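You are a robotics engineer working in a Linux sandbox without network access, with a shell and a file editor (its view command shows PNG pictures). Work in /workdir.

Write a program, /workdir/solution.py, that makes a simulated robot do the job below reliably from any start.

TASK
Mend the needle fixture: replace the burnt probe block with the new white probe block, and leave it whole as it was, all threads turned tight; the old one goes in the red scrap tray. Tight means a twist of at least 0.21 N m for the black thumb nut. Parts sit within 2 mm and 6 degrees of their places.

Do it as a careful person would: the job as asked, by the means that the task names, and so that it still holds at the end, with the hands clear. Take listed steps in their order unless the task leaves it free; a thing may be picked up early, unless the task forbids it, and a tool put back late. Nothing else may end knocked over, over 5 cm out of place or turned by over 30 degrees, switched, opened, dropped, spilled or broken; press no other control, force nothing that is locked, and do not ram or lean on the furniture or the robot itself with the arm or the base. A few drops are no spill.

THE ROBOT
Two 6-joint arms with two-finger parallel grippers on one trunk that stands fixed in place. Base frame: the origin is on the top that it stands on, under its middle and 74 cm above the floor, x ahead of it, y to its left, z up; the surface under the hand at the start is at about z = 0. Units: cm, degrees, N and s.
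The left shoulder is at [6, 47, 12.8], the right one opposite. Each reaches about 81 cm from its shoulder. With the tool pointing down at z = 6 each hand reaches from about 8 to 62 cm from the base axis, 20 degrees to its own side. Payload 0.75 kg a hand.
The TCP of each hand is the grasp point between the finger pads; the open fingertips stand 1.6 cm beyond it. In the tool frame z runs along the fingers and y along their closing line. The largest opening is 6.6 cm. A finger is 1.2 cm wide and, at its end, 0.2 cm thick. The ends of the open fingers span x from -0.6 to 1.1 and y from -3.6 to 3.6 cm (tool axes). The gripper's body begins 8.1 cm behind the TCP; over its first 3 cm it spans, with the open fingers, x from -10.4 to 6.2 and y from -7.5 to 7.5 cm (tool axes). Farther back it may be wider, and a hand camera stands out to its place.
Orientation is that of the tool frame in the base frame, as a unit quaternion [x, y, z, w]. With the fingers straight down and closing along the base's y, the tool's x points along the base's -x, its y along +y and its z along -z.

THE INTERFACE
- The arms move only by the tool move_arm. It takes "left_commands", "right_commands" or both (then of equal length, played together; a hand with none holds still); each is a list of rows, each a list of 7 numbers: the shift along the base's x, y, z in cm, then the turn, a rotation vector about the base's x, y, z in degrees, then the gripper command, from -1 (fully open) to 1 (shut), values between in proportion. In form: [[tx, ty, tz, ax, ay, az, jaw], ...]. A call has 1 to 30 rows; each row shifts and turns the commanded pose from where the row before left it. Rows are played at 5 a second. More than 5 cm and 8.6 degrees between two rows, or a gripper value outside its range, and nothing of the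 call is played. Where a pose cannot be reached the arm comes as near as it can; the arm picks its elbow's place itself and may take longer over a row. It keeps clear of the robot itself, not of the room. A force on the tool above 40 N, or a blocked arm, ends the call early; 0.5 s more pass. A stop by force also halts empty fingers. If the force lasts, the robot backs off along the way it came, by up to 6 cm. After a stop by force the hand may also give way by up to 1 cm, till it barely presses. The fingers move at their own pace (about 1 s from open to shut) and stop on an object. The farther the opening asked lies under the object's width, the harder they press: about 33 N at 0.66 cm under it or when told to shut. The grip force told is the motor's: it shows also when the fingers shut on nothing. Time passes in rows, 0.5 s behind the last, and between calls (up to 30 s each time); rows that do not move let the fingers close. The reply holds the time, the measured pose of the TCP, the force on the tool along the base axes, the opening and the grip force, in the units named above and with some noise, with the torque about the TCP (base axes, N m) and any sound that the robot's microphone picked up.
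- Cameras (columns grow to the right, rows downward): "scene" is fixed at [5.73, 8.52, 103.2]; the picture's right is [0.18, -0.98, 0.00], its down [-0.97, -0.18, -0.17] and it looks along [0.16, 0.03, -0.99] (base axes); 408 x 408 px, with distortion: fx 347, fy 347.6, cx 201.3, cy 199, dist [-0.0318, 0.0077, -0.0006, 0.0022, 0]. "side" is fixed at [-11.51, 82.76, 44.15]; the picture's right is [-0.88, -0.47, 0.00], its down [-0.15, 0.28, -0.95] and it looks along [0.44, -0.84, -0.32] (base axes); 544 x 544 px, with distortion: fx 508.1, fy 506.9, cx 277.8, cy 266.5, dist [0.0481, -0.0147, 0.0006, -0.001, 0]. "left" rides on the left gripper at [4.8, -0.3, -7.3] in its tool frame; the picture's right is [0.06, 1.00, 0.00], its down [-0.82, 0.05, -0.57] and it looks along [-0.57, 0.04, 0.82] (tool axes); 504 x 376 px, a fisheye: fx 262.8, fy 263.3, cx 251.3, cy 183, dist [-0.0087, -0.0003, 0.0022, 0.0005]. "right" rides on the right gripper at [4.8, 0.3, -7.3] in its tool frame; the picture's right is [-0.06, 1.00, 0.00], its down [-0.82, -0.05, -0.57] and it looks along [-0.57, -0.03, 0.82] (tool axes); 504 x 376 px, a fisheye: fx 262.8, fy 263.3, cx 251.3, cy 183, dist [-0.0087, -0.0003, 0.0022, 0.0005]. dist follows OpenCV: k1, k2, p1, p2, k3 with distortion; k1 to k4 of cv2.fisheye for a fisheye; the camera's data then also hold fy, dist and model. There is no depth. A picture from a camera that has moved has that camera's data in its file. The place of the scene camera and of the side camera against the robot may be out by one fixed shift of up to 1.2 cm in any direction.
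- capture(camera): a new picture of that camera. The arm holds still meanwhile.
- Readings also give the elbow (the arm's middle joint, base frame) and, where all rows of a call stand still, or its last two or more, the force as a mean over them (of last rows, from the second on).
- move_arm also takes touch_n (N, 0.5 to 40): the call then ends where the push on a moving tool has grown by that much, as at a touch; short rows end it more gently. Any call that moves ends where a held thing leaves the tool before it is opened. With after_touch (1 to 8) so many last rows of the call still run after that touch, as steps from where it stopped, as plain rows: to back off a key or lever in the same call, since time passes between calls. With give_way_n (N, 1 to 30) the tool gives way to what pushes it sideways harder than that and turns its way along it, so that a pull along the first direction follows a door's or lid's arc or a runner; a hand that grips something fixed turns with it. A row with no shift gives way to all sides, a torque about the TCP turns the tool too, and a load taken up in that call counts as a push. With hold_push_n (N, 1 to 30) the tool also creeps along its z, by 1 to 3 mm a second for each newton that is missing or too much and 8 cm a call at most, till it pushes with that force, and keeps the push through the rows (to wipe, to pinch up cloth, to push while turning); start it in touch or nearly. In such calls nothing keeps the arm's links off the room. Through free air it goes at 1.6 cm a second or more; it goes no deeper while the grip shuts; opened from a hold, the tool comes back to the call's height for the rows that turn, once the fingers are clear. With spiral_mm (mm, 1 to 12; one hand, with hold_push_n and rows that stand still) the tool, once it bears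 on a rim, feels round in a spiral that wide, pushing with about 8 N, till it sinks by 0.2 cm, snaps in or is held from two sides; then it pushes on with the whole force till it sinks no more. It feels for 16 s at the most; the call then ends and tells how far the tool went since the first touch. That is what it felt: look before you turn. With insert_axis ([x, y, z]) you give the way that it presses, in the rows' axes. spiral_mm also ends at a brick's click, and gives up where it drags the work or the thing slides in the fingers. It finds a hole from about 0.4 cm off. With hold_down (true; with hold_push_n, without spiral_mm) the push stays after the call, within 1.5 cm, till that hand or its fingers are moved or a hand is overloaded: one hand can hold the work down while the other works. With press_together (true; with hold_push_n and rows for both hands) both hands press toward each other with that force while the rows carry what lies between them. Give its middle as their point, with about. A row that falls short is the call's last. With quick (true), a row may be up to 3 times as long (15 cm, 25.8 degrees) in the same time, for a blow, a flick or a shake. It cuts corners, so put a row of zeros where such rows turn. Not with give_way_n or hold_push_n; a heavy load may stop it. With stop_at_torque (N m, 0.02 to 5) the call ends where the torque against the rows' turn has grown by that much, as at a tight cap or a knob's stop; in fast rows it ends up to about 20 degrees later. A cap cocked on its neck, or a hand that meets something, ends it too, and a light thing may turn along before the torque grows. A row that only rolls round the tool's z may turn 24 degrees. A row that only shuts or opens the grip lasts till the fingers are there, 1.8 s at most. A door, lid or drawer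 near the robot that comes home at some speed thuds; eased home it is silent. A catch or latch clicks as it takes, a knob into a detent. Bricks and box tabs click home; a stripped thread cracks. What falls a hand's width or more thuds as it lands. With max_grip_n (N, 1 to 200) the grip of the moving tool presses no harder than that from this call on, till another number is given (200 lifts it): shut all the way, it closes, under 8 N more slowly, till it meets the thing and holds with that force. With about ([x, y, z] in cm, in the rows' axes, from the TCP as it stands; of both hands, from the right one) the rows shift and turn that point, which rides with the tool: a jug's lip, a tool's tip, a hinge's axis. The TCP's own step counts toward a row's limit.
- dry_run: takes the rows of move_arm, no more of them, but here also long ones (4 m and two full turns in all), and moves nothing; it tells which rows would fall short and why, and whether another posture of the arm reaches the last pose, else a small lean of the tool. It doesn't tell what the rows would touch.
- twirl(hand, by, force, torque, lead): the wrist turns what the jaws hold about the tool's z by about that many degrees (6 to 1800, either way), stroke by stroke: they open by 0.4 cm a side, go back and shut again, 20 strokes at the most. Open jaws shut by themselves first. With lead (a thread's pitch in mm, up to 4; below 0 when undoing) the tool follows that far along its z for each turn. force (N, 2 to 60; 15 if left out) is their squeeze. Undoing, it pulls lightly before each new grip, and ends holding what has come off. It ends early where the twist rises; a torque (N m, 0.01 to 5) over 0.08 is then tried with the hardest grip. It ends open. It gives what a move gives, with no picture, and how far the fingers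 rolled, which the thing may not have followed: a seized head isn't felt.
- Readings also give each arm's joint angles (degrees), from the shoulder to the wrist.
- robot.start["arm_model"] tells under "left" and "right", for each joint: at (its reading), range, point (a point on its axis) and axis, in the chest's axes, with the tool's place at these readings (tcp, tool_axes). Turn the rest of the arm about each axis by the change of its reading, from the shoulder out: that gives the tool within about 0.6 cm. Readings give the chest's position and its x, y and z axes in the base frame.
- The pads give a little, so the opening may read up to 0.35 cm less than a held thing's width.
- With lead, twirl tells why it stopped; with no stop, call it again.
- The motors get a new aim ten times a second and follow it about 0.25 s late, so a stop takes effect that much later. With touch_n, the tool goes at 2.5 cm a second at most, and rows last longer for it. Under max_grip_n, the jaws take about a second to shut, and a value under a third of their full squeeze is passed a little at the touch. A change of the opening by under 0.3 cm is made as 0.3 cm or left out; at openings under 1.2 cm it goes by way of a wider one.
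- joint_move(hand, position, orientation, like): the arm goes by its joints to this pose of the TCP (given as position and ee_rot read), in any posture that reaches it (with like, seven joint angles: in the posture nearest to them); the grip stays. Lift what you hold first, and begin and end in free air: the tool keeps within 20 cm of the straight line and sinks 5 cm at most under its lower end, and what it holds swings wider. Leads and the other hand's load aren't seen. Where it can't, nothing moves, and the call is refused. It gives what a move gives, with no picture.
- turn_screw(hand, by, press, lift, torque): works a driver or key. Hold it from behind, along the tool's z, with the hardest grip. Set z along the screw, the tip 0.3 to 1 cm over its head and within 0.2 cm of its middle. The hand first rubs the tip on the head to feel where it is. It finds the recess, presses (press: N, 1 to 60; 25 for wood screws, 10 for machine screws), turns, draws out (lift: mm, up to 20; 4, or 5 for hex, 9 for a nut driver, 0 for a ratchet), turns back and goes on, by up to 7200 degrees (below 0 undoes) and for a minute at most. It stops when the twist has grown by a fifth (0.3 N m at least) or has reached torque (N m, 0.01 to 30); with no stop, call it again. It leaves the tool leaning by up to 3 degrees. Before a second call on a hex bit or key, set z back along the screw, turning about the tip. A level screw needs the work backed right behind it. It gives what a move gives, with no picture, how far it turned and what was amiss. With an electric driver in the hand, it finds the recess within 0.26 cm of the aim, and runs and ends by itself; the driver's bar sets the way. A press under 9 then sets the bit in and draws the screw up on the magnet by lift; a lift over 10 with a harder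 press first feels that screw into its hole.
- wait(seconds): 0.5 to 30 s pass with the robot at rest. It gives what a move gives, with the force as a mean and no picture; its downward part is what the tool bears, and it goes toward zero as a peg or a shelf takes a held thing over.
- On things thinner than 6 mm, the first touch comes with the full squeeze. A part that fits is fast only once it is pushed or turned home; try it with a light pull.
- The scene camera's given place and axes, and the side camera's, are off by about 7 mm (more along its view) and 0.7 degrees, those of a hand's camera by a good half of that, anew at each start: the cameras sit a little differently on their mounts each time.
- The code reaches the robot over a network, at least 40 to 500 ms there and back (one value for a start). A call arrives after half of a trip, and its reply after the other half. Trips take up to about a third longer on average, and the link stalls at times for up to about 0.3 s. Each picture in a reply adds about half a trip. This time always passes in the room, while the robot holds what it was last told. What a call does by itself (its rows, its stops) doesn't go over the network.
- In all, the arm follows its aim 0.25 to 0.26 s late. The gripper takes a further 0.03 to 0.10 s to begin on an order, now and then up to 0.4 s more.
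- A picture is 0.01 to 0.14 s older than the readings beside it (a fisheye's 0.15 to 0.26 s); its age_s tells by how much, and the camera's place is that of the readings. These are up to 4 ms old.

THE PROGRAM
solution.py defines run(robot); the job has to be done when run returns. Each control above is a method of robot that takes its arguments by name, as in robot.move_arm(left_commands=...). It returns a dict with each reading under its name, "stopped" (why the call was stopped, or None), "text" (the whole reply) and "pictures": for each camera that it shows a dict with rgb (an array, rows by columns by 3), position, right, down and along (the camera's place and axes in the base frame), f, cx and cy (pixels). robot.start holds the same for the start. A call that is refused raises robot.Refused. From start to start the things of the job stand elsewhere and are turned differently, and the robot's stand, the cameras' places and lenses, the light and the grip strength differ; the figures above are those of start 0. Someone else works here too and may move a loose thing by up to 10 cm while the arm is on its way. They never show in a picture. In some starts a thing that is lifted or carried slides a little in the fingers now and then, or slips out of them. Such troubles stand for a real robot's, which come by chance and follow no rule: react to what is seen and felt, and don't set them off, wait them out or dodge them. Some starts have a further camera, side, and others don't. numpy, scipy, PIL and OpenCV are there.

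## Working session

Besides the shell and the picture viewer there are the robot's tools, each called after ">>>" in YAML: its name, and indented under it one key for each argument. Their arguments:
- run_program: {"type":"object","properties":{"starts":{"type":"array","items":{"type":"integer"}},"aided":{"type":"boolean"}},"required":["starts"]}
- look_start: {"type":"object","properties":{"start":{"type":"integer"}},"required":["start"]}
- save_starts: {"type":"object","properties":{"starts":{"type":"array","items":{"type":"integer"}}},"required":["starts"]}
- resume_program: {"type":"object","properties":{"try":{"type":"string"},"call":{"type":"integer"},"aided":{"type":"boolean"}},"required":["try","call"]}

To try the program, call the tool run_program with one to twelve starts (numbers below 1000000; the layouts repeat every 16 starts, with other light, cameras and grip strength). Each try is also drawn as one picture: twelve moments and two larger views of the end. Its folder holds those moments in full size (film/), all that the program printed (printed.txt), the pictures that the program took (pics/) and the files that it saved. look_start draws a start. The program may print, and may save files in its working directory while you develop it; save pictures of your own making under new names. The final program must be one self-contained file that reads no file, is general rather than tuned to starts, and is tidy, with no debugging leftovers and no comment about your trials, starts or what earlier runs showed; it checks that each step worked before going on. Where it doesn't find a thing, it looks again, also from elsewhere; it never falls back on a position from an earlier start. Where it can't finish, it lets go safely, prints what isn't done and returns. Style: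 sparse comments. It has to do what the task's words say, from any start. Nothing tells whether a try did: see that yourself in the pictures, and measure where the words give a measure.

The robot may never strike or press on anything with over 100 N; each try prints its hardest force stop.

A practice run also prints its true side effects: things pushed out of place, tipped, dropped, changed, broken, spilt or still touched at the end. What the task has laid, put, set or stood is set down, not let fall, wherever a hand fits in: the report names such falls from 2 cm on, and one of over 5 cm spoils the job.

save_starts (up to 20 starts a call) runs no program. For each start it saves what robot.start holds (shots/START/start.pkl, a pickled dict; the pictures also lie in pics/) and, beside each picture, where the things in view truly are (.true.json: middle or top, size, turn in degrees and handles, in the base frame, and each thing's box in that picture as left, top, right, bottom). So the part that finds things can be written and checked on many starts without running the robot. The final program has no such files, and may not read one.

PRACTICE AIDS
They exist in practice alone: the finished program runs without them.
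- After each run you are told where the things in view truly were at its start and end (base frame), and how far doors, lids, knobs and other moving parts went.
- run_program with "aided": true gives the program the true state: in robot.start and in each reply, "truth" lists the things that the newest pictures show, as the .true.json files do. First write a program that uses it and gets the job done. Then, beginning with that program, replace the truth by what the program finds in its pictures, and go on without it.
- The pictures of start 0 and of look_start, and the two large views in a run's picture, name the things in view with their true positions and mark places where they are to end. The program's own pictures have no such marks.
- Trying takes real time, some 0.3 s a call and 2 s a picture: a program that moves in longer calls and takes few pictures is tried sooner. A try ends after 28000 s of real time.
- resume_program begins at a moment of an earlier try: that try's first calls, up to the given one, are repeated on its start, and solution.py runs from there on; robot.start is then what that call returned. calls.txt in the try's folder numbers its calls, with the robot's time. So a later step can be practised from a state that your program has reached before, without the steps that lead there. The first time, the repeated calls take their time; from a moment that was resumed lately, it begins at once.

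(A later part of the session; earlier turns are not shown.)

>>> run_program:
  starts: [352,361,362,363,364,365,366,367,368,369,370,371]

```text
start 352: the program ran to its end; ended at 746 s after 455 calls; force stops 0; side effects: none; picture: runs/078_start352/film.png
truly, at the start (base frame, cm): needle fixture middle [28.0, 20.5, 3.5], turned -90.0 degrees; blue probe block middle [27.7, 25.5, 3.9], turned -90.0 degrees; white probe block middle [20.7, 0.4, 2.1], turned -17.0 degrees; yellow probe block middle [27.7, 15.5, 3.9], turned -90.0 degrees; green guide plate middle [27.7, 20.5, 4.3], turned -90.0 degrees; black thumb nut middle [27.7, 29.3, 6.4], turned -90.0 degrees; black thumb nut middle [27.7, 11.7, 6.4], turned -90.0 degrees; burnt probe block middle [27.7, 20.5, 3.9], turned -90.0 degrees; red scrap tray top [21.9, -22.4, 0.4], turned -136.0 degrees; fixture leaflet middle [51.0, 3.0, 13.3], turned -94.0 degrees; red scrap tray middle [21.9, -22.4, 1.4], turned -136.0 degrees
truly, at the end (base frame, cm): needle fixture middle [27.5, 20.6, 3.5], turned -90.0 degrees; blue probe block middle [27.1, 25.6, 3.9], turned -90.0 degrees; white probe block middle [27.1, 20.6, 3.9], turned -90.0 degrees; yellow probe block middle [27.1, 15.7, 3.9], turned -90.0 degrees; green guide plate middle [27.1, 20.6, 4.3], turned -90.0 degrees; black thumb nut middle [27.1, 29.4, 6.4], turned 121.0 degrees; black thumb nut middle [27.1, 11.8, 6.4], turned 9.0 degrees; burnt probe block middle [21.5, -22.9, 2.5], turned -136.0 degrees; red scrap tray top [21.9, -22.4, 0.4], turned -136.0 degrees; red scrap tray middle [21.9, -22.4, 1.4], turned -136.0 degrees; needle bin middle [58.5, 57.0, 3.0], turned -90.0 degrees
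nut tightened to 0.41 N m as read
nut tightened to 0.44 N m as read
The fixture is mended.

start 361: the program ran to its end; ended at 798 s after 446 calls; force stops 0; side effects: none; picture: runs/078_start361/film.png
truly, at the start (base frame, cm): needle fixture middle [27.1, 15.4, 3.5], turned -56.0 degrees; blue probe block middle [24.0, 19.4, 3.9], turned -56.0 degrees; white probe block middle [27.7, -7.4, 2.1], turned -104.0 degrees; yellow probe block middle [29.6, 11.1, 3.9], turned -56.0 degrees; green guide plate middle [26.8, 15.2, 4.3], turned -56.0 degrees; black thumb nut middle [21.9, 22.5, 6.4], turned -56.0 degrees; black thumb nut middle [31.8, 7.9, 6.4], turned -56.0 degrees; burnt probe block middle [26.8, 15.2, 3.9], turned -56.0 degrees; red scrap tray top [15.5, -12.6, 0.4], turned -141.0 degrees; fixture leaflet middle [51.7, 8.4, 13.3], turned -94.0 degrees; red scrap tray middle [15.5, -12.6, 1.4], turned -141.0 degrees
truly, at the end (base frame, cm): needle fixture middle [26.6, 15.9, 3.5], turned -55.0 degrees; blue probe block middle [23.5, 19.8, 3.9], turned -55.0 degrees; white probe block middle [26.3, 15.7, 3.9], turned -55.0 degrees; yellow probe block middle [29.2, 11.5, 3.9], turned -55.0 degrees; green guide plate middle [26.4, 15.7, 4.3], turned -55.0 degrees; black thumb nut middle [21.4, 22.9, 6.4], turned 161.0 degrees; black thumb nut middle [31.4, 8.4, 6.4], turned 31.0 degrees; burnt probe block middle [15.3, -13.0, 2.5], turned -141.0 degrees; red scrap tray top [15.5, -12.6, 0.4], turned -141.0 degrees; red scrap tray middle [15.5, -12.6, 1.4], turned -141.0 degrees; needle bin middle [58.5, 57.0, 3.0], turned -90.0 degrees; fixture leaflet middle [51.7, 8.4, 13.3], turned -94.0 degrees
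nut tightened to 0.44 N m as read
nut tightened to 0.37 N m as read
The fixture is mended.

start 362: the program ran to its end; ended at 805 s after 491 calls; force stops 0; side effects: none; picture: runs/078_start362/film.png
truly, at the start (base frame, cm): needle fixture middle [35.7, 10.3, 3.5], turned -92.0 degrees; blue probe block middle [35.6, 15.3, 3.9], turned -92.0 degrees; white probe block middle [11.8, -27.7, 2.1], turned -170.0 degrees; yellow probe block middle [35.2, 5.3, 3.9], turned -92.0 degrees; green guide plate middle [35.4, 10.3, 4.3], turned -92.0 degrees; black thumb nut middle [35.7, 19.1, 6.4], turned -92.0 degrees; black thumb nut middle [35.0, 1.5, 6.4], turned -92.0 degrees; burnt probe block middle [35.4, 10.3, 3.9], turned -92.0 degrees; red scrap tray top [26.7, -16.2, 0.4], turned -9.0 degrees; red scrap tray middle [26.7, -16.2, 1.4], turned -9.0 degrees; fixture leaflet middle [55.0, 4.6, 13.3], turned -85.0 degrees
truly, at the end (base frame, cm): needle fixture middle [35.6, 10.3, 3.5], turned -93.0 degrees; blue probe block middle [35.4, 15.3, 3.9], turned -93.0 degrees; white probe block middle [35.2, 10.3, 3.9], turned 87.0 degrees; yellow probe block middle [35.0, 5.3, 3.9], turned -93.0 degrees; green guide plate middle [35.2, 10.2, 4.3], turned -93.0 degrees; black thumb nut middle [35.6, 19.1, 6.4], turned 51.0 degrees; black thumb nut middle [34.8, 1.5, 6.4], turned -84.0 degrees; burnt probe block middle [26.8, -15.9, 2.5], turned -99.0 degrees; red scrap tray top [26.7, -16.2, 0.4], turned -9.0 degrees; red scrap tray middle [26.7, -16.2, 1.4], turned -9.0 degrees; needle bin middle [63.5, 47.0, 3.0], turned -90.0 degrees
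nut tightened to 0.38 N m as read
nut tightened to 0.38 N m as read
The fixture is mended.

start 363: the program ran to its end; ended at 721 s after 422 calls; force stops 0; side effects: none; picture: runs/078_start363/film.png
truly, at the start (base frame, cm): needle fixture middle [33.7, 22.3, 3.5], turned -120.0 degrees; blue probe block middle [35.9, 26.8, 3.9], turned -120.0 degrees; white probe block middle [23.5, -8.8, 2.1], turned -4.0 degrees; yellow probe block middle [30.9, 18.2, 3.9], turned -120.0 degrees; green guide plate middle [33.4, 22.5, 4.3], turned -120.0 degrees; black thumb nut middle [37.9, 30.1, 6.4], turned -120.0 degrees; black thumb nut middle [29.0, 14.9, 6.4], turned -120.0 degrees; burnt probe block middle [33.4, 22.5, 3.9], turned -120.0 degrees; red scrap tray top [31.3, 1.0, 0.4], turned -10.0 degrees
truly, at the end (base frame, cm): needle fixture middle [33.7, 22.4, 3.5], turned -120.0 degrees; blue probe block middle [35.9, 26.9, 3.9], turned -120.0 degrees; white probe block middle [33.4, 22.6, 3.9], turned 61.0 degrees; yellow probe block middle [30.9, 18.3, 3.9], turned -120.0 degrees; green guide plate middle [33.4, 22.6, 4.3], turned -120.0 degrees; black thumb nut middle [37.8, 30.2, 6.4], turned -165.0 degrees; black thumb nut middle [29.0, 15.0, 6.4], turned -70.0 degrees; burnt probe block middle [31.1, 0.9, 2.5], turned -100.0 degrees; red scrap tray top [31.3, 1.0, 0.4], turned -10.0 degrees; needle bin middle [63.5, 57.0, 3.0], turned -90.0 degrees; red scrap tray middle [31.3, 1.0, 1.4], turned -10.0 degrees
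nut tightened to 0.40 N m as read
nut tightened to 0.44 N m as read
The fixture is mended.

start 364: the program ran to its end; ended at 867 s after 438 calls; force stops 0; side effects: none; picture: runs/078_start364/film.png
truly, at the start (base frame, cm): needle fixture middle [38.0, 10.9, 3.5], turned -80.0 degrees; blue probe block middle [36.8, 15.7, 3.9], turned -80.0 degrees; white probe block middle [25.2, -6.4, 2.1], turned 119.0 degrees; yellow probe block middle [38.5, 5.9, 3.9], turned -80.0 degrees; green guide plate middle [37.7, 10.8, 4.3], turned -80.0 degrees; black thumb nut middle [36.2, 19.5, 6.4], turned -80.0 degrees; black thumb nut middle [39.2, 2.1, 6.4], turned -80.0 degrees; burnt probe block middle [37.7, 10.8, 3.9], turned -80.0 degrees; red scrap tray top [19.5, 12.5, 0.4], turned 60.0 degrees; fixture leaflet middle [60.1, -2.8, 13.3], turned -85.0 degrees; red scrap tray middle [19.5, 12.5, 1.4], turned 60.0 degrees; needle bin middle [63.5, 57.0, 3.0], turned -90.0 degrees
truly, at the end (base frame, cm): needle fixture middle [36.8, 11.2, 3.5], turned -86.0 degrees; blue probe block middle [36.1, 16.1, 3.9], turned -86.0 degrees; white probe block middle [36.5, 11.2, 3.9], turned 94.0 degrees; yellow probe block middle [36.8, 6.2, 3.9], turned -86.0 degrees; green guide plate middle [36.4, 11.2, 4.3], turned -86.0 degrees; black thumb nut middle [35.8, 19.9, 6.4], turned 14.0 degrees; black thumb nut middle [37.1, 2.4, 6.4], turned -90.0 degrees; burnt probe block middle [19.5, 12.8, 2.5], turned -121.0 degrees; red scrap tray top [19.5, 12.4, 0.4], turned 60.0 degrees; red scrap tray middle [19.5, 12.4, 1.4], turned 60.0 degrees; needle bin middle [63.5, 57.0, 3.0], turned -90.0 degrees
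nut tightened to 0.42 N m as read
nut tightened to 0.38 N m as read
The fixture is mended.

start 365: the program ran to its end; ended at 892 s after 469 calls; force stops 0; side effects: none; picture: runs/078_start365/film.png
truly, at the start (base frame, cm): needle fixture middle [28.4, 8.3, 3.5], turned -135.0 degrees; blue probe block middle [31.7, 12.1, 3.9], turned -135.0 degrees; white probe block middle [17.3, -24.1, 2.1], turned -89.0 degrees; yellow probe block middle [24.5, 5.1, 3.9], turned -135.0 degrees; green guide plate middle [28.1, 8.6, 4.3], turned -135.0 degrees; black thumb nut middle [34.4, 14.8, 6.4], turned -135.0 degrees; black thumb nut middle [21.8, 2.4, 6.4], turned -135.0 degrees; burnt probe block middle [28.1, 8.6, 3.9], turned -135.0 degrees; red scrap tray top [34.5, -15.7, 0.4], turned 95.0 degrees; red scrap tray middle [34.5, -15.7, 1.4], turned 95.0 degrees; fixture leaflet middle [53.7, -0.3, 13.3], turned -93.0 degrees
truly, at the end (base frame, cm): needle fixture middle [28.3, 8.3, 3.5], turned -135.0 degrees; blue probe block middle [31.6, 12.1, 3.9], turned -135.0 degrees; white probe block middle [28.1, 8.6, 3.9], turned -135.0 degrees; yellow probe block middle [24.5, 5.0, 3.9], turned -135.0 degrees; green guide plate middle [28.1, 8.5, 4.3], turned -135.0 degrees; black thumb nut middle [34.3, 14.8, 6.4], turned 101.0 degrees; black thumb nut middle [21.8, 2.3, 6.4], turned -149.0 degrees; burnt probe block middle [34.5, -15.9, 2.5], turned 95.0 degrees; red scrap tray top [34.5, -15.7, 0.4], turned 95.0 degrees; red scrap tray middle [34.5, -15.7, 1.4], turned 95.0 degrees; needle bin middle [58.5, 47.0, 3.0], turned -90.0 degrees
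nut tightened to 0.39 N m as read
nut tightened to 0.37 N m as read
The fixture is mended.

start 366: the program ran to its end; ended at 994 s after 474 calls; force stops 0; side effects: none; picture: runs/078_start366/film.png
truly, at the start (base frame, cm): needle fixture middle [28.9, 15.3, 3.5], turned -131.0 degrees; blue probe block middle [31.9, 19.3, 3.9], turned -131.0 degrees; white probe block middle [26.5, -18.7, 2.1], turned -132.0 degrees; yellow probe block middle [25.4, 11.7, 3.9], turned -131.0 degrees; green guide plate middle [28.7, 15.5, 4.3], turned -131.0 degrees; black thumb nut middle [34.4, 22.2, 6.4], turned -131.0 degrees; black thumb nut middle [22.9, 8.8, 6.4], turned -131.0 degrees; burnt probe block middle [28.7, 15.5, 3.9], turned -131.0 degrees; red scrap tray top [10.3, -16.3, 0.4], turned 69.0 degrees; red scrap tray middle [10.3, -16.3, 1.4], turned 69.0 degrees; fixture leaflet middle [53.6, 4.3, 13.3], turned -84.0 degrees
truly, at the end (base frame, cm): needle fixture middle [28.4, 15.9, 3.5], turned -129.0 degrees; blue probe block middle [31.3, 20.0, 3.9], turned -129.0 degrees; white probe block middle [28.2, 16.1, 3.9], turned -129.0 degrees; yellow probe block middle [25.0, 12.2, 3.9], turned -129.0 degrees; green guide plate middle [28.1, 16.1, 4.3], turned -129.0 degrees; black thumb nut middle [33.7, 22.9, 6.4], turned 144.0 degrees; black thumb nut middle [22.6, 9.3, 6.4], turned 167.0 degrees; burnt probe block middle [10.3, -16.6, 2.5], turned -112.0 degrees; red scrap tray top [10.4, -16.3, 0.4], turned 69.0 degrees; red scrap tray middle [10.4, -16.3, 1.4], turned 69.0 degrees; needle bin middle [58.5, 57.0, 3.0], turned -90.0 degrees
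nut tightened to 0.37 N m as read
nut tightened to 0.38 N m as read
The fixture is mended.

start 367: the program ran to its end; ended at 747 s after 445 calls; force stops 0; side effects: none; picture: runs/078_start367/film.png
truly, at the start (base frame, cm): needle fixture middle [34.4, -3.0, 3.5], turned -94.0 degrees; blue probe block middle [34.3, 2.0, 3.9], turned -94.0 degrees; white probe block middle [4.7, -11.4, 2.1], turned -160.0 degrees; yellow probe block middle [33.7, -8.0, 3.9], turned -94.0 degrees; green guide plate middle [34.0, -3.0, 4.3], turned -94.0 degrees; black thumb nut middle [34.6, 5.8, 6.4], turned -94.0 degrees; black thumb nut middle [33.5, -11.8, 6.4], turned -94.0 degrees; burnt probe block middle [34.0, -3.0, 3.9], turned -94.0 degrees; red scrap tray top [17.9, -6.1, 0.4], turned -121.0 degrees; fixture leaflet middle [60.7, -2.9, 13.3], turned -89.0 degrees; red scrap tray middle [17.9, -6.1, 1.4], turned -121.0 degrees
truly, at the end (base frame, cm): needle fixture middle [34.1, -3.0, 3.5], turned -94.0 degrees; blue probe block middle [34.1, 2.0, 3.9], turned -94.0 degrees; white probe block middle [33.8, -3.1, 3.9], turned -94.0 degrees; yellow probe block middle [33.4, -8.0, 3.9], turned -94.0 degrees; green guide plate middle [33.8, -2.9, 4.3], turned -94.0 degrees; black thumb nut middle [34.4, 5.8, 6.4], turned 17.0 degrees; black thumb nut middle [33.2, -11.8, 6.4], turned 40.0 degrees; burnt probe block middle [17.5, -6.1, 2.5], turned -122.0 degrees; red scrap tray top [17.9, -6.1, 0.4], turned -121.0 degrees; needle bin middle [63.5, 42.0, 3.0], turned -90.0 degrees; red scrap tray middle [17.9, -6.1, 1.4], turned -121.0 degrees
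nut tightened to 0.46 N m as read
nut tightened to 0.38 N m as read
The fixture is mended.

start 368: the program ran to its end; ended at 750 s after 417 calls; force stops 0; side effects: none; picture: runs/078_start368/film.png
truly, at the start (base frame, cm): needle fixture middle [28.0, 20.5, 3.5], turned -90.0 degrees; blue probe block middle [27.7, 25.5, 3.9], turned -90.0 degrees; white probe block middle [20.7, 0.4, 2.1], turned -17.0 degrees; yellow probe block middle [27.7, 15.5, 3.9], turned -90.0 degrees; green guide plate middle [27.7, 20.5, 4.3], turned -90.0 degrees; black thumb nut middle [27.7, 29.3, 6.4], turned -90.0 degrees; black thumb nut middle [27.7, 11.7, 6.4], turned -90.0 degrees; burnt probe block middle [27.7, 20.5, 3.9], turned -90.0 degrees; red scrap tray top [21.9, -22.4, 0.4], turned -136.0 degrees; fixture leaflet middle [51.0, 3.0, 13.3], turned -94.0 degrees; red scrap tray middle [21.9, -22.4, 1.4], turned -136.0 degrees; needle bin middle [58.5, 57.0, 3.0], turned -90.0 degrees
truly, at the end (base frame, cm): needle fixture middle [27.6, 20.5, 3.5], turned -88.0 degrees; blue probe block middle [27.1, 25.5, 3.9], turned -88.0 degrees; white probe block middle [27.3, 20.5, 3.9], turned -88.0 degrees; yellow probe block middle [27.4, 15.5, 3.9], turned -88.0 degrees; green guide plate middle [27.2, 20.4, 4.3], turned -88.0 degrees; black thumb nut middle [26.9, 29.3, 6.4], turned -175.0 degrees; black thumb nut middle [27.5, 11.7, 6.4], turned 32.0 degrees; burnt probe block middle [21.8, -22.7, 2.5], turned -135.0 degrees; red scrap tray top [21.9, -22.4, 0.4], turned -136.0 degrees; red scrap tray middle [21.9, -22.4, 1.4], turned -136.0 degrees; needle bin middle [58.5, 57.0, 3.0], turned -90.0 degrees
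nut tightened to 0.42 N m as read
nut tightened to 0.37 N m as read
The fixture is mended.

start 369: the program ran to its end; ended at 835 s after 439 calls; force stops 0; side effects: none; picture: runs/078_start369/film.png
truly, at the start (base frame, cm): needle fixture middle [35.0, 8.2, 3.5], turned -101.0 degrees; blue probe block middle [35.5, 13.2, 3.9], turned -101.0 degrees; white probe block middle [13.5, -23.6, 2.1], turned -180.0 degrees; yellow probe block middle [33.7, 3.4, 3.9], turned -101.0 degrees; green guide plate middle [34.6, 8.3, 4.3], turned -101.0 degrees; black thumb nut middle [36.2, 16.9, 6.4], turned -101.0 degrees; black thumb nut middle [33.0, -0.4, 6.4], turned -101.0 degrees; burnt probe block middle [34.6, 8.3, 3.9], turned -101.0 degrees; red scrap tray top [17.7, -8.1, 0.4], turned -162.0 degrees; red scrap tray middle [17.7, -8.1, 1.4], turned -162.0 degrees; fixture leaflet middle [59.4, -4.6, 13.3], turned -90.0 degrees
truly, at the end (base frame, cm): needle fixture middle [34.7, 8.2, 3.5], turned -100.0 degrees; blue probe block middle [35.2, 13.2, 3.9], turned -100.0 degrees; white probe block middle [34.3, 8.3, 3.9], turned 79.0 degrees; yellow probe block middle [33.4, 3.4, 3.9], turned -100.0 degrees; green guide plate middle [34.3, 8.2, 4.3], turned -100.0 degrees; black thumb nut middle [35.9, 16.9, 6.4], turned 63.0 degrees; black thumb nut middle [32.7, -0.4, 6.4], turned 59.0 degrees; burnt probe block middle [17.5, -8.3, 2.5], turned -72.0 degrees; red scrap tray top [17.7, -8.1, 0.4], turned -162.0 degrees; needle bin middle [63.5, 52.0, 3.0], turned -90.0 degrees; red scrap tray middle [17.7, -8.1, 1.4], turned -162.0 degrees
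nut tightened to 0.40 N m as read
nut tightened to 0.40 N m as read
The fixture is mended.

start 370: the program ran to its end; ended at 859 s after 437 calls; force stops 0; side effects: none; picture: runs/078_start370/film.png
truly, at the start (base frame, cm): needle fixture middle [31.6, 3.8, 3.5], turned -90.0 degrees; blue probe block middle [31.3, 8.8, 3.9], turned -90.0 degrees; white probe block middle [24.2, -23.4, 2.1], turned 140.0 degrees; yellow probe block middle [31.3, -1.2, 3.9], turned -90.0 degrees; green guide plate middle [31.3, 3.8, 4.3], turned -90.0 degrees; black thumb nut middle [31.3, 12.6, 6.4], turned -90.0 degrees; black thumb nut middle [31.3, -5.0, 6.4], turned -90.0 degrees; burnt probe block middle [31.3, 3.8, 3.9], turned -90.0 degrees; red scrap tray top [13.7, -6.3, 0.4], turned -112.0 degrees; fixture leaflet middle [55.7, -12.8, 13.3], turned -106.0 degrees; red scrap tray middle [13.7, -6.3, 1.4], turned -112.0 degrees
truly, at the end (base frame, cm): needle fixture middle [31.4, 3.8, 3.5], turned -90.0 degrees; blue probe block middle [31.1, 8.8, 3.9], turned -90.0 degrees; white probe block middle [31.1, 3.8, 3.9], turned 89.0 degrees; yellow probe block middle [31.0, -1.2, 3.9], turned -90.0 degrees; green guide plate middle [31.1, 3.7, 4.3], turned -90.0 degrees; black thumb nut middle [31.1, 12.6, 6.4], turned 83.0 degrees; black thumb nut middle [31.0, -5.0, 6.4], turned 47.0 degrees; burnt probe block middle [13.6, -6.3, 2.5], turned -22.0 degrees; red scrap tray top [13.7, -6.3, 0.4], turned -112.0 degrees; needle bin middle [63.5, 42.0, 3.0], turned -90.0 degrees; fixture leaflet middle [55.7, -12.8, 13.3], turned -106.0 degrees; red scrap tray middle [13.7, -6.3, 1.4], turned -112.0 degrees
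nut tightened to 0.45 N m as read
nut tightened to 0.38 N m as read
The fixture is mended.

start 371: the program ran to its end; ended at 763 s after 465 calls; force stops 0; side effects: none; picture: runs/078_start371/film.png
truly, at the start (base frame, cm): needle fixture middle [30.1, 7.6, 3.5], turned -97.0 degrees; blue probe block middle [30.3, 12.6, 3.9], turned -97.0 degrees; white probe block middle [17.9, -17.5, 2.1], turned -36.0 degrees; yellow probe block middle [29.1, 2.6, 3.9], turned -97.0 degrees; green guide plate middle [29.7, 7.6, 4.3], turned -97.0 degrees; black thumb nut middle [30.8, 16.3, 6.4], turned -97.0 degrees; black thumb nut middle [28.7, -1.1, 6.4], turned -97.0 degrees; burnt probe block middle [29.7, 7.6, 3.9], turned -97.0 degrees; red scrap tray top [3.0, -12.2, 0.4], turned -2.0 degrees; fixture leaflet middle [51.0, 1.0, 13.3], turned -97.0 degrees; red scrap tray middle [3.0, -12.2, 1.4], turned -2.0 degrees
truly, at the end (base frame, cm): needle fixture middle [29.9, 7.6, 3.5], turned -97.0 degrees; blue probe block middle [30.2, 12.6, 3.9], turned -97.0 degrees; white probe block middle [29.6, 7.6, 3.9], turned -97.0 degrees; yellow probe block middle [29.0, 2.7, 3.9], turned -97.0 degrees; green guide plate middle [29.5, 7.6, 4.3], turned -97.0 degrees; black thumb nut middle [30.6, 16.4, 6.4], turned 30.0 degrees; black thumb nut middle [28.5, -1.1, 6.4], turned 26.0 degrees; burnt probe block middle [3.3, -13.6, 2.5], turned -2.0 degrees; red scrap tray top [3.0, -12.2, 0.4], turned -2.0 degrees; needle bin middle [58.5, 47.0, 3.0], turned -90.0 degrees; red scrap tray middle [3.0, -12.2, 1.4], turned -2.0 degrees
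nut tightened to 0.38 N m as read
nut tightened to 0.38 N m as read
The fixture is mended.
```

>>> run_program:
  starts: [372,373,374,375,376,377,378,379,380,381,382,383]

```text
start 372: the program ran to its end; ended at 810 s after 418 calls; force stops 0; side effects: none; picture: runs/079_start372/film.png
truly, at the start (base frame, cm): needle fixture middle [33.9, 5.7, 3.5], turned -92.0 degrees; blue probe block middle [33.8, 10.7, 3.9], turned -92.0 degrees; white probe block middle [26.6, -15.9, 2.1], turned -54.0 degrees; yellow probe block middle [33.4, 0.8, 3.9], turned -92.0 degrees; green guide plate middle [33.6, 5.8, 4.3], turned -92.0 degrees; black thumb nut middle [34.0, 14.5, 6.4], turned -92.0 degrees; black thumb nut middle [33.2, -3.0, 6.4], turned -92.0 degrees; burnt probe block middle [33.6, 5.8, 3.9], turned -92.0 degrees; red scrap tray top [19.1, -2.9, 0.4], turned 69.0 degrees; red scrap tray middle [19.1, -2.9, 1.4], turned 69.0 degrees; fixture leaflet middle [53.8, 6.8, 13.3], turned -88.0 degrees
truly, at the end (base frame, cm): needle fixture middle [33.8, 5.7, 3.5], turned -94.0 degrees; blue probe block middle [33.8, 10.7, 3.9], turned -94.0 degrees; white probe block middle [33.4, 5.7, 3.9], turned -94.0 degrees; yellow probe block middle [33.1, 0.7, 3.9], turned -94.0 degrees; green guide plate middle [33.5, 5.7, 4.3], turned -94.0 degrees; black thumb nut middle [34.0, 14.5, 6.4], turned 104.0 degrees; black thumb nut middle [32.9, -3.1, 6.4], turned 66.0 degrees; burnt probe block middle [19.1, -3.1, 2.5], turned -111.0 degrees; red scrap tray top [19.1, -2.9, 0.4], turned 69.0 degrees; needle bin middle [63.5, 47.0, 3.0], turned -90.0 degrees; red scrap tray middle [19.1, -2.9, 1.4], turned 69.0 degrees; fixture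 leaflet middle [53.8, 6.8, 13.3], turned -88.0 degrees
nut tightened to 0.40 N m as read
nut tightened to 0.37 N m as read
The fixture is mended.

start 373: the program ran to its end; ended at 848 s after 504 calls; force stops 0; side effects: none; picture: runs/079_start373/film.png
truly, at the start (base frame, cm): needle fixture middle [34.2, 1.5, 3.5], turned -98.0 degrees; blue probe block middle [34.5, 6.5, 3.9], turned -98.0 degrees; white probe block middle [32.5, -21.9, 2.1], turned 46.0 degrees; yellow probe block middle [33.1, -3.4, 3.9], turned -98.0 degrees; green guide plate middle [33.8, 1.5, 4.3], turned -98.0 degrees; black thumb nut middle [35.0, 10.3, 6.4], turned -98.0 degrees; black thumb nut middle [32.6, -7.2, 6.4], turned -98.0 degrees; burnt probe block middle [33.8, 1.5, 3.9], turned -98.0 degrees; red scrap tray top [15.9, -15.3, 0.4], turned -125.0 degrees; fixture leaflet middle [54.7, -8.0, 13.3], turned -89.0 degrees; red scrap tray middle [15.9, -15.3, 1.4], turned -125.0 degrees; needle bin middle [58.5, 42.0, 3.0], turned -90.0 degrees
truly, at the end (base frame, cm): needle fixture middle [33.8, 1.6, 3.5], turned -97.0 degrees; blue probe block middle [34.0, 6.6, 3.9], turned -97.0 degrees; white probe block middle [33.4, 1.7, 3.9], turned 82.0 degrees; yellow probe block middle [32.8, -3.3, 3.9], turned -97.0 degrees; green guide plate middle [33.5, 1.7, 4.3], turned -97.0 degrees; black thumb nut middle [34.5, 10.4, 6.4], turned -77.0 degrees; black thumb nut middle [32.3, -7.1, 6.4], turned 39.0 degrees; burnt probe block middle [16.3, -15.6, 2.5], turned -35.0 degrees; red scrap tray top [15.9, -15.3, 0.4], turned -125.0 degrees; needle bin middle [58.5, 42.0, 3.0], turned -90.0 degrees; red scrap tray middle [15.9, -15.3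, 1.4], turned -125.0 degrees; fixture leaflet middle [54.7, -8.0, 13.3], turned -89.0 degrees
stopped in row 7 (left hand): the held thing left the tool; the commanded pose is now the measured one
the thumb nut is not where it was
nut tightened to 0.39 N m as read
nut tightened to 0.40 N m as read
The fixture is mended.

start 374: the program ran to its end; ended at 899 s after 462 calls; force stops 0; side effects: none; picture: runs/079_start374/film.png
truly, at the start (base frame, cm): needle fixture middle [22.2, 13.4, 3.5], turned -104.0 degrees; blue probe block middle [23.0, 18.3, 3.9], turned -104.0 degrees; white probe block middle [26.6, -12.3, 2.1], turned 66.0 degrees; yellow probe block middle [20.6, 8.6, 3.9], turned -104.0 degrees; green guide plate middle [21.8, 13.5, 4.3], turned -104.0 degrees; black thumb nut middle [23.9, 22.0, 6.4], turned -104.0 degrees; black thumb nut middle [19.8, 4.9, 6.4], turned -104.0 degrees; burnt probe block middle [21.8, 13.5, 3.9], turned -104.0 degrees; red scrap tray top [10.0, -13.9, 0.4], turned 94.0 degrees; fixture leaflet middle [46.1, -9.8, 13.3], turned -78.0 degrees; red scrap tray middle [10.0, -13.9, 1.4], turned 94.0 degrees; needle bin middle [58.5, 47.0, 3.0], turned -90.0 degrees
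truly, at the end (base frame, cm): needle fixture middle [22.0, 13.5, 3.5], turned -103.0 degrees; blue probe block middle [22.8, 18.5, 3.9], turned -103.0 degrees; white probe block middle [21.7, 13.6, 3.9], turned 77.0 degrees; yellow probe block middle [20.5, 8.7, 3.9], turned -103.0 degrees; green guide plate middle [21.7, 13.6, 4.3], turned -103.0 degrees; black thumb nut middle [23.6, 22.2, 6.4], turned 145.0 degrees; black thumb nut middle [19.7, 5.0, 6.4], turned -89.0 degrees; burnt probe block middle [10.2, -15.3, 2.5], turned -176.0 degrees; red scrap tray top [10.0, -13.8, 0.4], turned 94.0 degrees; needle bin middle [58.5, 47.0, 3.0], turned -90.0 degrees; fixture leaflet middle [46.1, -9.8, 13.3], turned -78.0 degrees; red scrap tray middle [10.0, -13.8, 1.4], turned 94.0 degrees
nut tightened to 0.37 N m as read
nut tightened to 0.43 N m as read
The fixture is mended.

start 375: the program ran to its end; ended at 766 s after 434 calls; force stops 0; side effects: none; picture: runs/079_start375/film.png
truly, at the start (base frame, cm): needle fixture middle [36.6, 2.5, 3.5], turned -85.0 degrees; blue probe block middle [35.8, 7.4, 3.9], turned -85.0 degrees; white probe block middle [26.5, -13.2, 2.1], turned 135.0 degrees; yellow probe block middle [36.7, -2.5, 3.9], turned -85.0 degrees; green guide plate middle [36.3, 2.5, 4.3], turned -85.0 degrees; black thumb nut middle [35.4, 11.2, 6.4], turned -85.0 degrees; black thumb nut middle [37.1, -6.3, 6.4], turned -85.0 degrees; burnt probe block middle [36.3, 2.5, 3.9], turned -85.0 degrees; red scrap tray top [14.3, 0.5, 0.4], turned -13.0 degrees; fixture leaflet middle [60.1, -8.8, 13.3], turned -89.0 degrees; red scrap tray middle [14.3, 0.5, 1.4], turned -13.0 degrees
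truly, at the end (base frame, cm): needle fixture middle [36.6, 2.5, 3.5], turned -84.0 degrees; blue probe block middle [35.7, 7.5, 3.9], turned -84.0 degrees; white probe block middle [36.2, 2.5, 3.9], turned 96.0 degrees; yellow probe block middle [36.7, -2.5, 3.9], turned -84.0 degrees; green guide plate middle [36.2, 2.6, 4.3], turned -84.0 degrees; black thumb nut middle [35.3, 11.2, 6.4], turned 71.0 degrees; black thumb nut middle [37.1, -6.3, 6.4], turned 38.0 degrees; burnt probe block middle [15.5, 0.4, 2.5], turned -13.0 degrees; red scrap tray top [14.3, 0.5, 0.4], turned -13.0 degrees; needle bin middle [63.5, 52.0, 3.0], turned -90.0 degrees
nut tightened to 0.47 N m as read
nut tightened to 0.38 N m as read
The fixture is mended.

start 376: the program ran to its end; ended at 733 s after 385 calls; force stops 0; side effects: none; picture: runs/079_start376/film.png
truly, at the start (base frame, cm): needle fixture middle [35.8, 15.1, 3.5], turned -102.0 degrees; blue probe block middle [36.5, 20.1, 3.9], turned -102.0 degrees; white probe block middle [20.4, -5.5, 2.1], turned -49.0 degrees; yellow probe block middle [34.3, 10.3, 3.9], turned -102.0 degrees; green guide plate middle [35.4, 15.2, 4.3], turned -102.0 degrees; black thumb nut middle [37.3, 23.8, 6.4], turned -102.0 degrees; black thumb nut middle [33.5, 6.6, 6.4], turned -102.0 degrees; burnt probe block middle [35.4, 15.2, 3.9], turned -102.0 degrees; red scrap tray top [15.8, 8.2, 0.4], turned 94.0 degrees; red scrap tray middle [15.8, 8.2, 1.4], turned 94.0 degrees; fixture leaflet middle [56.9, 6.4, 13.3], turned -85.0 degrees
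truly, at the end (base frame, cm): needle fixture middle [35.3, 15.4, 3.5], turned -100.0 degrees; blue probe block middle [35.8, 20.4, 3.9], turned -100.0 degrees; white probe block middle [35.0, 15.5, 3.9], turned -100.0 degrees; yellow probe block middle [34.1, 10.5, 3.9], turned -100.0 degrees; green guide plate middle [35.0, 15.5, 4.3], turned -100.0 degrees; black thumb nut middle [36.5, 24.1, 6.4], turned 87.0 degrees; black thumb nut middle [33.4, 6.8, 6.4], turned -119.0 degrees; burnt probe block middle [15.6, 8.3, 2.5], turned -86.0 degrees; red scrap tray top [15.8, 8.2, 0.4], turned 94.0 degrees; red scrap tray middle [15.8, 8.2, 1.4], turned 94.0 degrees; needle bin middle [63.5, 57.0, 3.0], turned -90.0 degrees
nut tightened to 0.37 N m as read
nut tightened to 0.41 N m as read
The fixture is mended.

start 377: the program ran to its end; ended at 798 s after 477 calls; force stops 0; side effects: none; picture: runs/079_start377/film.png
truly, at the start (base frame, cm): needle fixture middle [27.1, 15.4, 3.5], turned -56.0 degrees; blue probe block middle [24.0, 19.4, 3.9], turned -56.0 degrees; white probe block middle [27.7, -7.4, 2.1], turned -104.0 degrees; yellow probe block middle [29.6, 11.1, 3.9], turned -56.0 degrees; green guide plate middle [26.8, 15.2, 4.3], turned -56.0 degrees; black thumb nut middle [21.9, 22.5, 6.4], turned -56.0 degrees; black thumb nut middle [31.8, 7.9, 6.4], turned -56.0 degrees; burnt probe block middle [26.8, 15.2, 3.9], turned -56.0 degrees; red scrap tray top [15.5, -12.6, 0.4], turned -141.0 degrees; red scrap tray middle [15.5, -12.6, 1.4], turned -141.0 degrees; fixture leaflet middle [51.7, 8.4, 13.3], turned -94.0 degrees; needle bin middle [58.5, 57.0, 3.0], turned -90.0 degrees
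truly, at the end (base frame, cm): needle fixture middle [27.1, 15.7, 3.5], turned -57.0 degrees; blue probe block middle [24.0, 19.7, 3.9], turned -57.0 degrees; white probe block middle [26.8, 15.5, 3.9], turned -57.0 degrees; yellow probe block middle [29.5, 11.3, 3.9], turned -57.0 degrees; green guide plate middle [26.8, 15.4, 4.3], turned -56.0 degrees; black thumb nut middle [21.9, 22.8, 6.4], turned 124.0 degrees; black thumb nut middle [31.6, 8.2, 6.4], turned 22.0 degrees; burnt probe block middle [15.5, -12.4, 2.5], turned -141.0 degrees; red scrap tray top [15.5, -12.6, 0.4], turned -141.0 degrees; red scrap tray middle [15.5, -12.6, 1.4], turned -141.0 degrees; needle bin middle [58.5, 57.0, 3.0], turned -90.0 degrees; fixture leaflet middle [51.7, 8.4, 13.3], turned -94.0 degrees
nut tightened to 0.40 N m as read
nut tightened to 0.49 N m as read
The fixture is mended.

start 378: the program ran to its end; ended at 945 s after 521 calls; force stops 0; side effects: none; picture: runs/079_start378/film.png
truly, at the start (base frame, cm): needle fixture middle [35.7, 10.3, 3.5], turned -92.0 degrees; blue probe block middle [35.6, 15.3, 3.9], turned -92.0 degrees; white probe block middle [11.8, -27.7, 2.1], turned -170.0 degrees; yellow probe block middle [35.2, 5.3, 3.9], turned -92.0 degrees; green guide plate middle [35.4, 10.3, 4.3], turned -92.0 degrees; black thumb nut middle [35.8, 19.1, 6.4], turned -92.0 degrees; black thumb nut middle [35.0, 1.5, 6.4], turned -92.0 degrees; burnt probe block middle [35.4, 10.3, 3.9], turned -92.0 degrees; red scrap tray top [26.7, -16.2, 0.4], turned -9.0 degrees; red scrap tray middle [26.7, -16.2, 1.4], turned -9.0 degrees; fixture leaflet middle [55.0, 4.6, 13.3], turned -85.0 degrees
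truly, at the end (base frame, cm): needle fixture middle [35.5, 10.3, 3.5], turned -92.0 degrees; blue probe block middle [35.3, 15.3, 3.9], turned -92.0 degrees; white probe block middle [35.2, 10.3, 3.9], turned 88.0 degrees; yellow probe block middle [35.0, 5.3, 3.9], turned -92.0 degrees; green guide plate middle [35.2, 10.2, 4.3], turned -92.0 degrees; black thumb nut middle [35.4, 19.1, 6.4], turned 33.0 degrees; black thumb nut middle [34.9, 1.5, 6.4], turned -101.0 degrees; burnt probe block middle [26.6, -16.4, 2.5], turned -99.0 degrees; red scrap tray top [26.7, -16.2, 0.4], turned -9.0 degrees; red scrap tray middle [26.7, -16.2, 1.4], turned -9.0 degrees; needle bin middle [63.5, 47.0, 3.0], turned -90.0 degrees
the white block is out of reach
nut tightened to 0.40 N m as read
nut tightened to 0.37 N m as read
The fixture is mended.

start 379: the program ran to its end; ended at 797 s after 456 calls; force stops 0; side effects: none; picture: runs/079_start379/film.png
truly, at the start (base frame, cm): needle fixture middle [33.7, 22.3, 3.5], turned -120.0 degrees; blue probe block middle [35.9, 26.8, 3.9], turned -120.0 degrees; white probe block middle [23.5, -8.8, 2.1], turned -4.0 degrees; yellow probe block middle [30.9, 18.2, 3.9], turned -120.0 degrees; green guide plate middle [33.4, 22.5, 4.3], turned -120.0 degrees; black thumb nut middle [37.9, 30.1, 6.4], turned -120.0 degrees; black thumb nut middle [29.0, 14.9, 6.4], turned -120.0 degrees; burnt probe block middle [33.4, 22.5, 3.9], turned -120.0 degrees; red scrap tray top [31.3, 1.0, 0.4], turned -10.0 degrees; needle bin middle [63.5, 57.0, 3.0], turned -90.0 degrees; fixture leaflet middle [59.5, 3.6, 13.3], turned -84.0 degrees
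truly, at the end (base frame, cm): needle fixture middle [33.5, 22.5, 3.5], turned -121.0 degrees; blue probe block middle [35.8, 26.9, 3.9], turned -121.0 degrees; white probe block middle [33.3, 22.7, 3.9], turned -121.0 degrees; yellow probe block middle [30.7, 18.4, 3.9], turned -121.0 degrees; green guide plate middle [33.3, 22.7, 4.3], turned -121.0 degrees; black thumb nut middle [37.7, 30.2, 6.4], turned -166.0 degrees; black thumb nut middle [28.7, 15.1, 6.4], turned -72.0 degrees; burnt probe block middle [31.4, 1.0, 2.5], turned -100.0 degrees; red scrap tray top [31.3, 1.0, 0.4], turned -10.0 degrees; needle bin middle [63.5, 57.0, 3.0], turned -90.0 degrees; red scrap tray middle [31.3, 1.0, 1.4], turned -10.0 degrees
the white block is not where it was
nut tightened to 0.45 N m as read
nut tightened to 0.41 N m as read
The fixture is mended.

start 380: the program ran to its end; ended at 662 s after 393 calls; force stops 0; side effects: none; picture: runs/079_start380/film.png
truly, at the start (base frame, cm): needle fixture middle [38.0, 10.9, 3.5], turned -80.0 degrees; blue probe block middle [36.8, 15.7, 3.9], turned -80.0 degrees; white probe block middle [25.2, -6.4, 2.1], turned 119.0 degrees; yellow probe block middle [38.5, 5.9, 3.9], turned -80.0 degrees; green guide plate middle [37.7, 10.8, 4.3], turned -80.0 degrees; black thumb nut middle [36.2, 19.5, 6.4], turned -80.0 degrees; black thumb nut middle [39.2, 2.1, 6.4], turned -80.0 degrees; burnt probe block middle [37.7, 10.8, 3.9], turned -80.0 degrees; red scrap tray top [19.5, 12.5, 0.4], turned 60.0 degrees; fixture leaflet middle [60.1, -2.8, 13.3], turned -85.0 degrees; red scrap tray middle [19.5, 12.5, 1.4], turned 60.0 degrees
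truly, at the end (base frame, cm): needle fixture middle [37.7, 10.9, 3.5], turned -82.0 degrees; blue probe block middle [36.6, 15.8, 3.9], turned -82.0 degrees; white probe block middle [37.3, 10.9, 3.9], turned 98.0 degrees; yellow probe block middle [38.0, 5.9, 3.9], turned -82.0 degrees; green guide plate middle [37.3, 11.0, 4.3], turned -82.0 degrees; black thumb nut middle [36.1, 19.6, 6.4], turned 81.0 degrees; black thumb nut middle [38.6, 2.2, 6.4], turned 73.0 degrees; burnt probe block middle [19.6, 12.7, 2.5], turned -120.0 degrees; red scrap tray top [19.5, 12.4, 0.4], turned 60.0 degrees; red scrap tray middle [19.5, 12.4, 1.4], turned 60.0 degrees
nut tightened to 0.40 N m as read
nut tightened to 0.40 N m as read
The fixture is mended.

start 381: the program ran to its end; ended at 751 s after 442 calls; force stops 0; side effects: none; picture: runs/079_start381/film.png
truly, at the start (base frame, cm): needle fixture middle [28.4, 8.3, 3.5], turned -135.0 degrees; blue probe block middle [31.7, 12.1, 3.9], turned -135.0 degrees; white probe block middle [17.3, -24.1, 2.1], turned -89.0 degrees; yellow probe block middle [24.5, 5.1, 3.9], turned -135.0 degrees; green guide plate middle [28.1, 8.6, 4.3], turned -135.0 degrees; black thumb nut middle [34.4, 14.8, 6.4], turned -135.0 degrees; black thumb nut middle [21.8, 2.4, 6.4], turned -135.0 degrees; burnt probe block middle [28.1, 8.6, 3.9], turned -135.0 degrees; red scrap tray top [34.5, -15.7, 0.4], turned 95.0 degrees; fixture leaflet middle [53.7, -0.3, 13.3], turned -93.0 degrees; red scrap tray middle [34.5, -15.7, 1.4], turned 95.0 degrees
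truly, at the end (base frame, cm): needle fixture middle [28.4, 8.4, 3.5], turned -136.0 degrees; blue probe block middle [31.8, 12.2, 3.9], turned -136.0 degrees; white probe block middle [28.2, 8.7, 3.9], turned -136.0 degrees; yellow probe block middle [24.6, 5.2, 3.9], turned -136.0 degrees; green guide plate middle [28.1, 8.7, 4.3], turned -136.0 degrees; black thumb nut middle [34.5, 14.8, 6.4], turned 95.0 degrees; black thumb nut middle [21.9, 2.5, 6.4], turned -158.0 degrees; burnt probe block middle [34.6, -15.6, 2.5], turned 96.0 degrees; red scrap tray top [34.5, -15.7, 0.4], turned 95.0 degrees; red scrap tray middle [34.5, -15.7, 1.4], turned 95.0 degrees; needle bin middle [58.5, 47.0, 3.0], turned -90.0 degrees
nut tightened to 0.37 N m as read
nut tightened to 0.50 N m as read
The fixture is mended.

start 382: the program ran to its end; ended at 812 s after 451 calls; force stops 0; side effects: none; picture: runs/079_start382/film.png
truly, at the start (base frame, cm): needle fixture middle [28.9, 15.3, 3.5], turned -131.0 degrees; blue probe block middle [31.9, 19.3, 3.9], turned -131.0 degrees; white probe block middle [26.5, -18.7, 2.1], turned -132.0 degrees; yellow probe block middle [25.4, 11.7, 3.9], turned -131.0 degrees; green guide plate middle [28.7, 15.5, 4.3], turned -131.0 degrees; black thumb nut middle [34.4, 22.2, 6.4], turned -131.0 degrees; black thumb nut middle [22.9, 8.8, 6.4], turned -131.0 degrees; burnt probe block middle [28.7, 15.5, 3.9], turned -131.0 degrees; red scrap tray top [10.3, -16.3, 0.4], turned 69.0 degrees; fixture leaflet middle [53.6, 4.3, 13.3], turned -84.0 degrees; red scrap tray middle [10.3, -16.3, 1.4], turned 69.0 degrees
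truly, at the end (base frame, cm): needle fixture middle [28.5, 15.7, 3.5], turned -131.0 degrees; blue probe block middle [31.5, 19.7, 3.9], turned -131.0 degrees; white probe block middle [28.3, 15.9, 3.9], turned -131.0 degrees; yellow probe block middle [25.0, 12.1, 3.9], turned -131.0 degrees; green guide plate middle [28.2, 15.8, 4.3], turned -131.0 degrees; black thumb nut middle [34.0, 22.6, 6.4], turned 177.0 degrees; black thumb nut middle [22.5, 9.3, 6.4], turned -153.0 degrees; burnt probe block middle [10.3, -16.8, 2.5], turned -111.0 degrees; red scrap tray top [10.3, -16.3, 0.4], turned 69.0 degrees; red scrap tray middle [10.3, -16.3, 1.4], turned 69.0 degrees; needle bin middle [58.5, 57.0, 3.0], turned -90.0 degrees
nut tightened to 0.37 N m as read
nut tightened to 0.42 N m as read
The fixture is mended.

start 383: the program ran to its end; ended at 740 s after 415 calls; force stops 0; side effects: none; picture: runs/079_start383/film.png
truly, at the start (base frame, cm): needle fixture middle [34.4, -3.1, 3.5], turned -94.0 degrees; blue probe block middle [34.3, 2.0, 3.9], turned -94.0 degrees; white probe block middle [4.7, -11.4, 2.1], turned -160.0 degrees; yellow probe block middle [33.7, -8.0, 3.9], turned -94.0 degrees; green guide plate middle [34.0, -3.0, 4.3], turned -94.0 degrees; black thumb nut middle [34.6, 5.8, 6.4], turned -94.0 degrees; black thumb nut middle [33.5, -11.8, 6.4], turned -94.0 degrees; burnt probe block middle [34.0, -3.0, 3.9], turned -94.0 degrees; red scrap tray top [17.8, -6.1, 0.4], turned -121.0 degrees; fixture leaflet middle [60.7, -2.9, 13.3], turned -89.0 degrees; red scrap tray middle [17.8, -6.1, 1.4], turned -121.0 degrees
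truly, at the end (base frame, cm): needle fixture middle [33.9, -3.1, 3.5], turned -94.0 degrees; blue probe block middle [34.0, 1.9, 3.9], turned -94.0 degrees; white probe block middle [33.6, -3.0, 3.9], turned -94.0 degrees; yellow probe block middle [33.2, -8.1, 3.9], turned -94.0 degrees; green guide plate middle [33.6, -3.0, 4.3], turned -94.0 degrees; black thumb nut middle [34.3, 5.7, 6.4], turned 45.0 degrees; black thumb nut middle [32.9, -11.8, 6.4], turned 26.0 degrees; burnt probe block middle [17.6, -6.4, 2.5], turned -121.0 degrees; red scrap tray top [17.9, -6.1, 0.4], turned -121.0 degrees; needle bin middle [63.5, 42.0, 3.0], turned -90.0 degrees; red scrap tray middle [17.9, -6.1, 1.4], turned -121.0 degrees
nut tightened to 0.37 N m as read
nut tightened to 0.38 N m as read
The fixture is mended.
```

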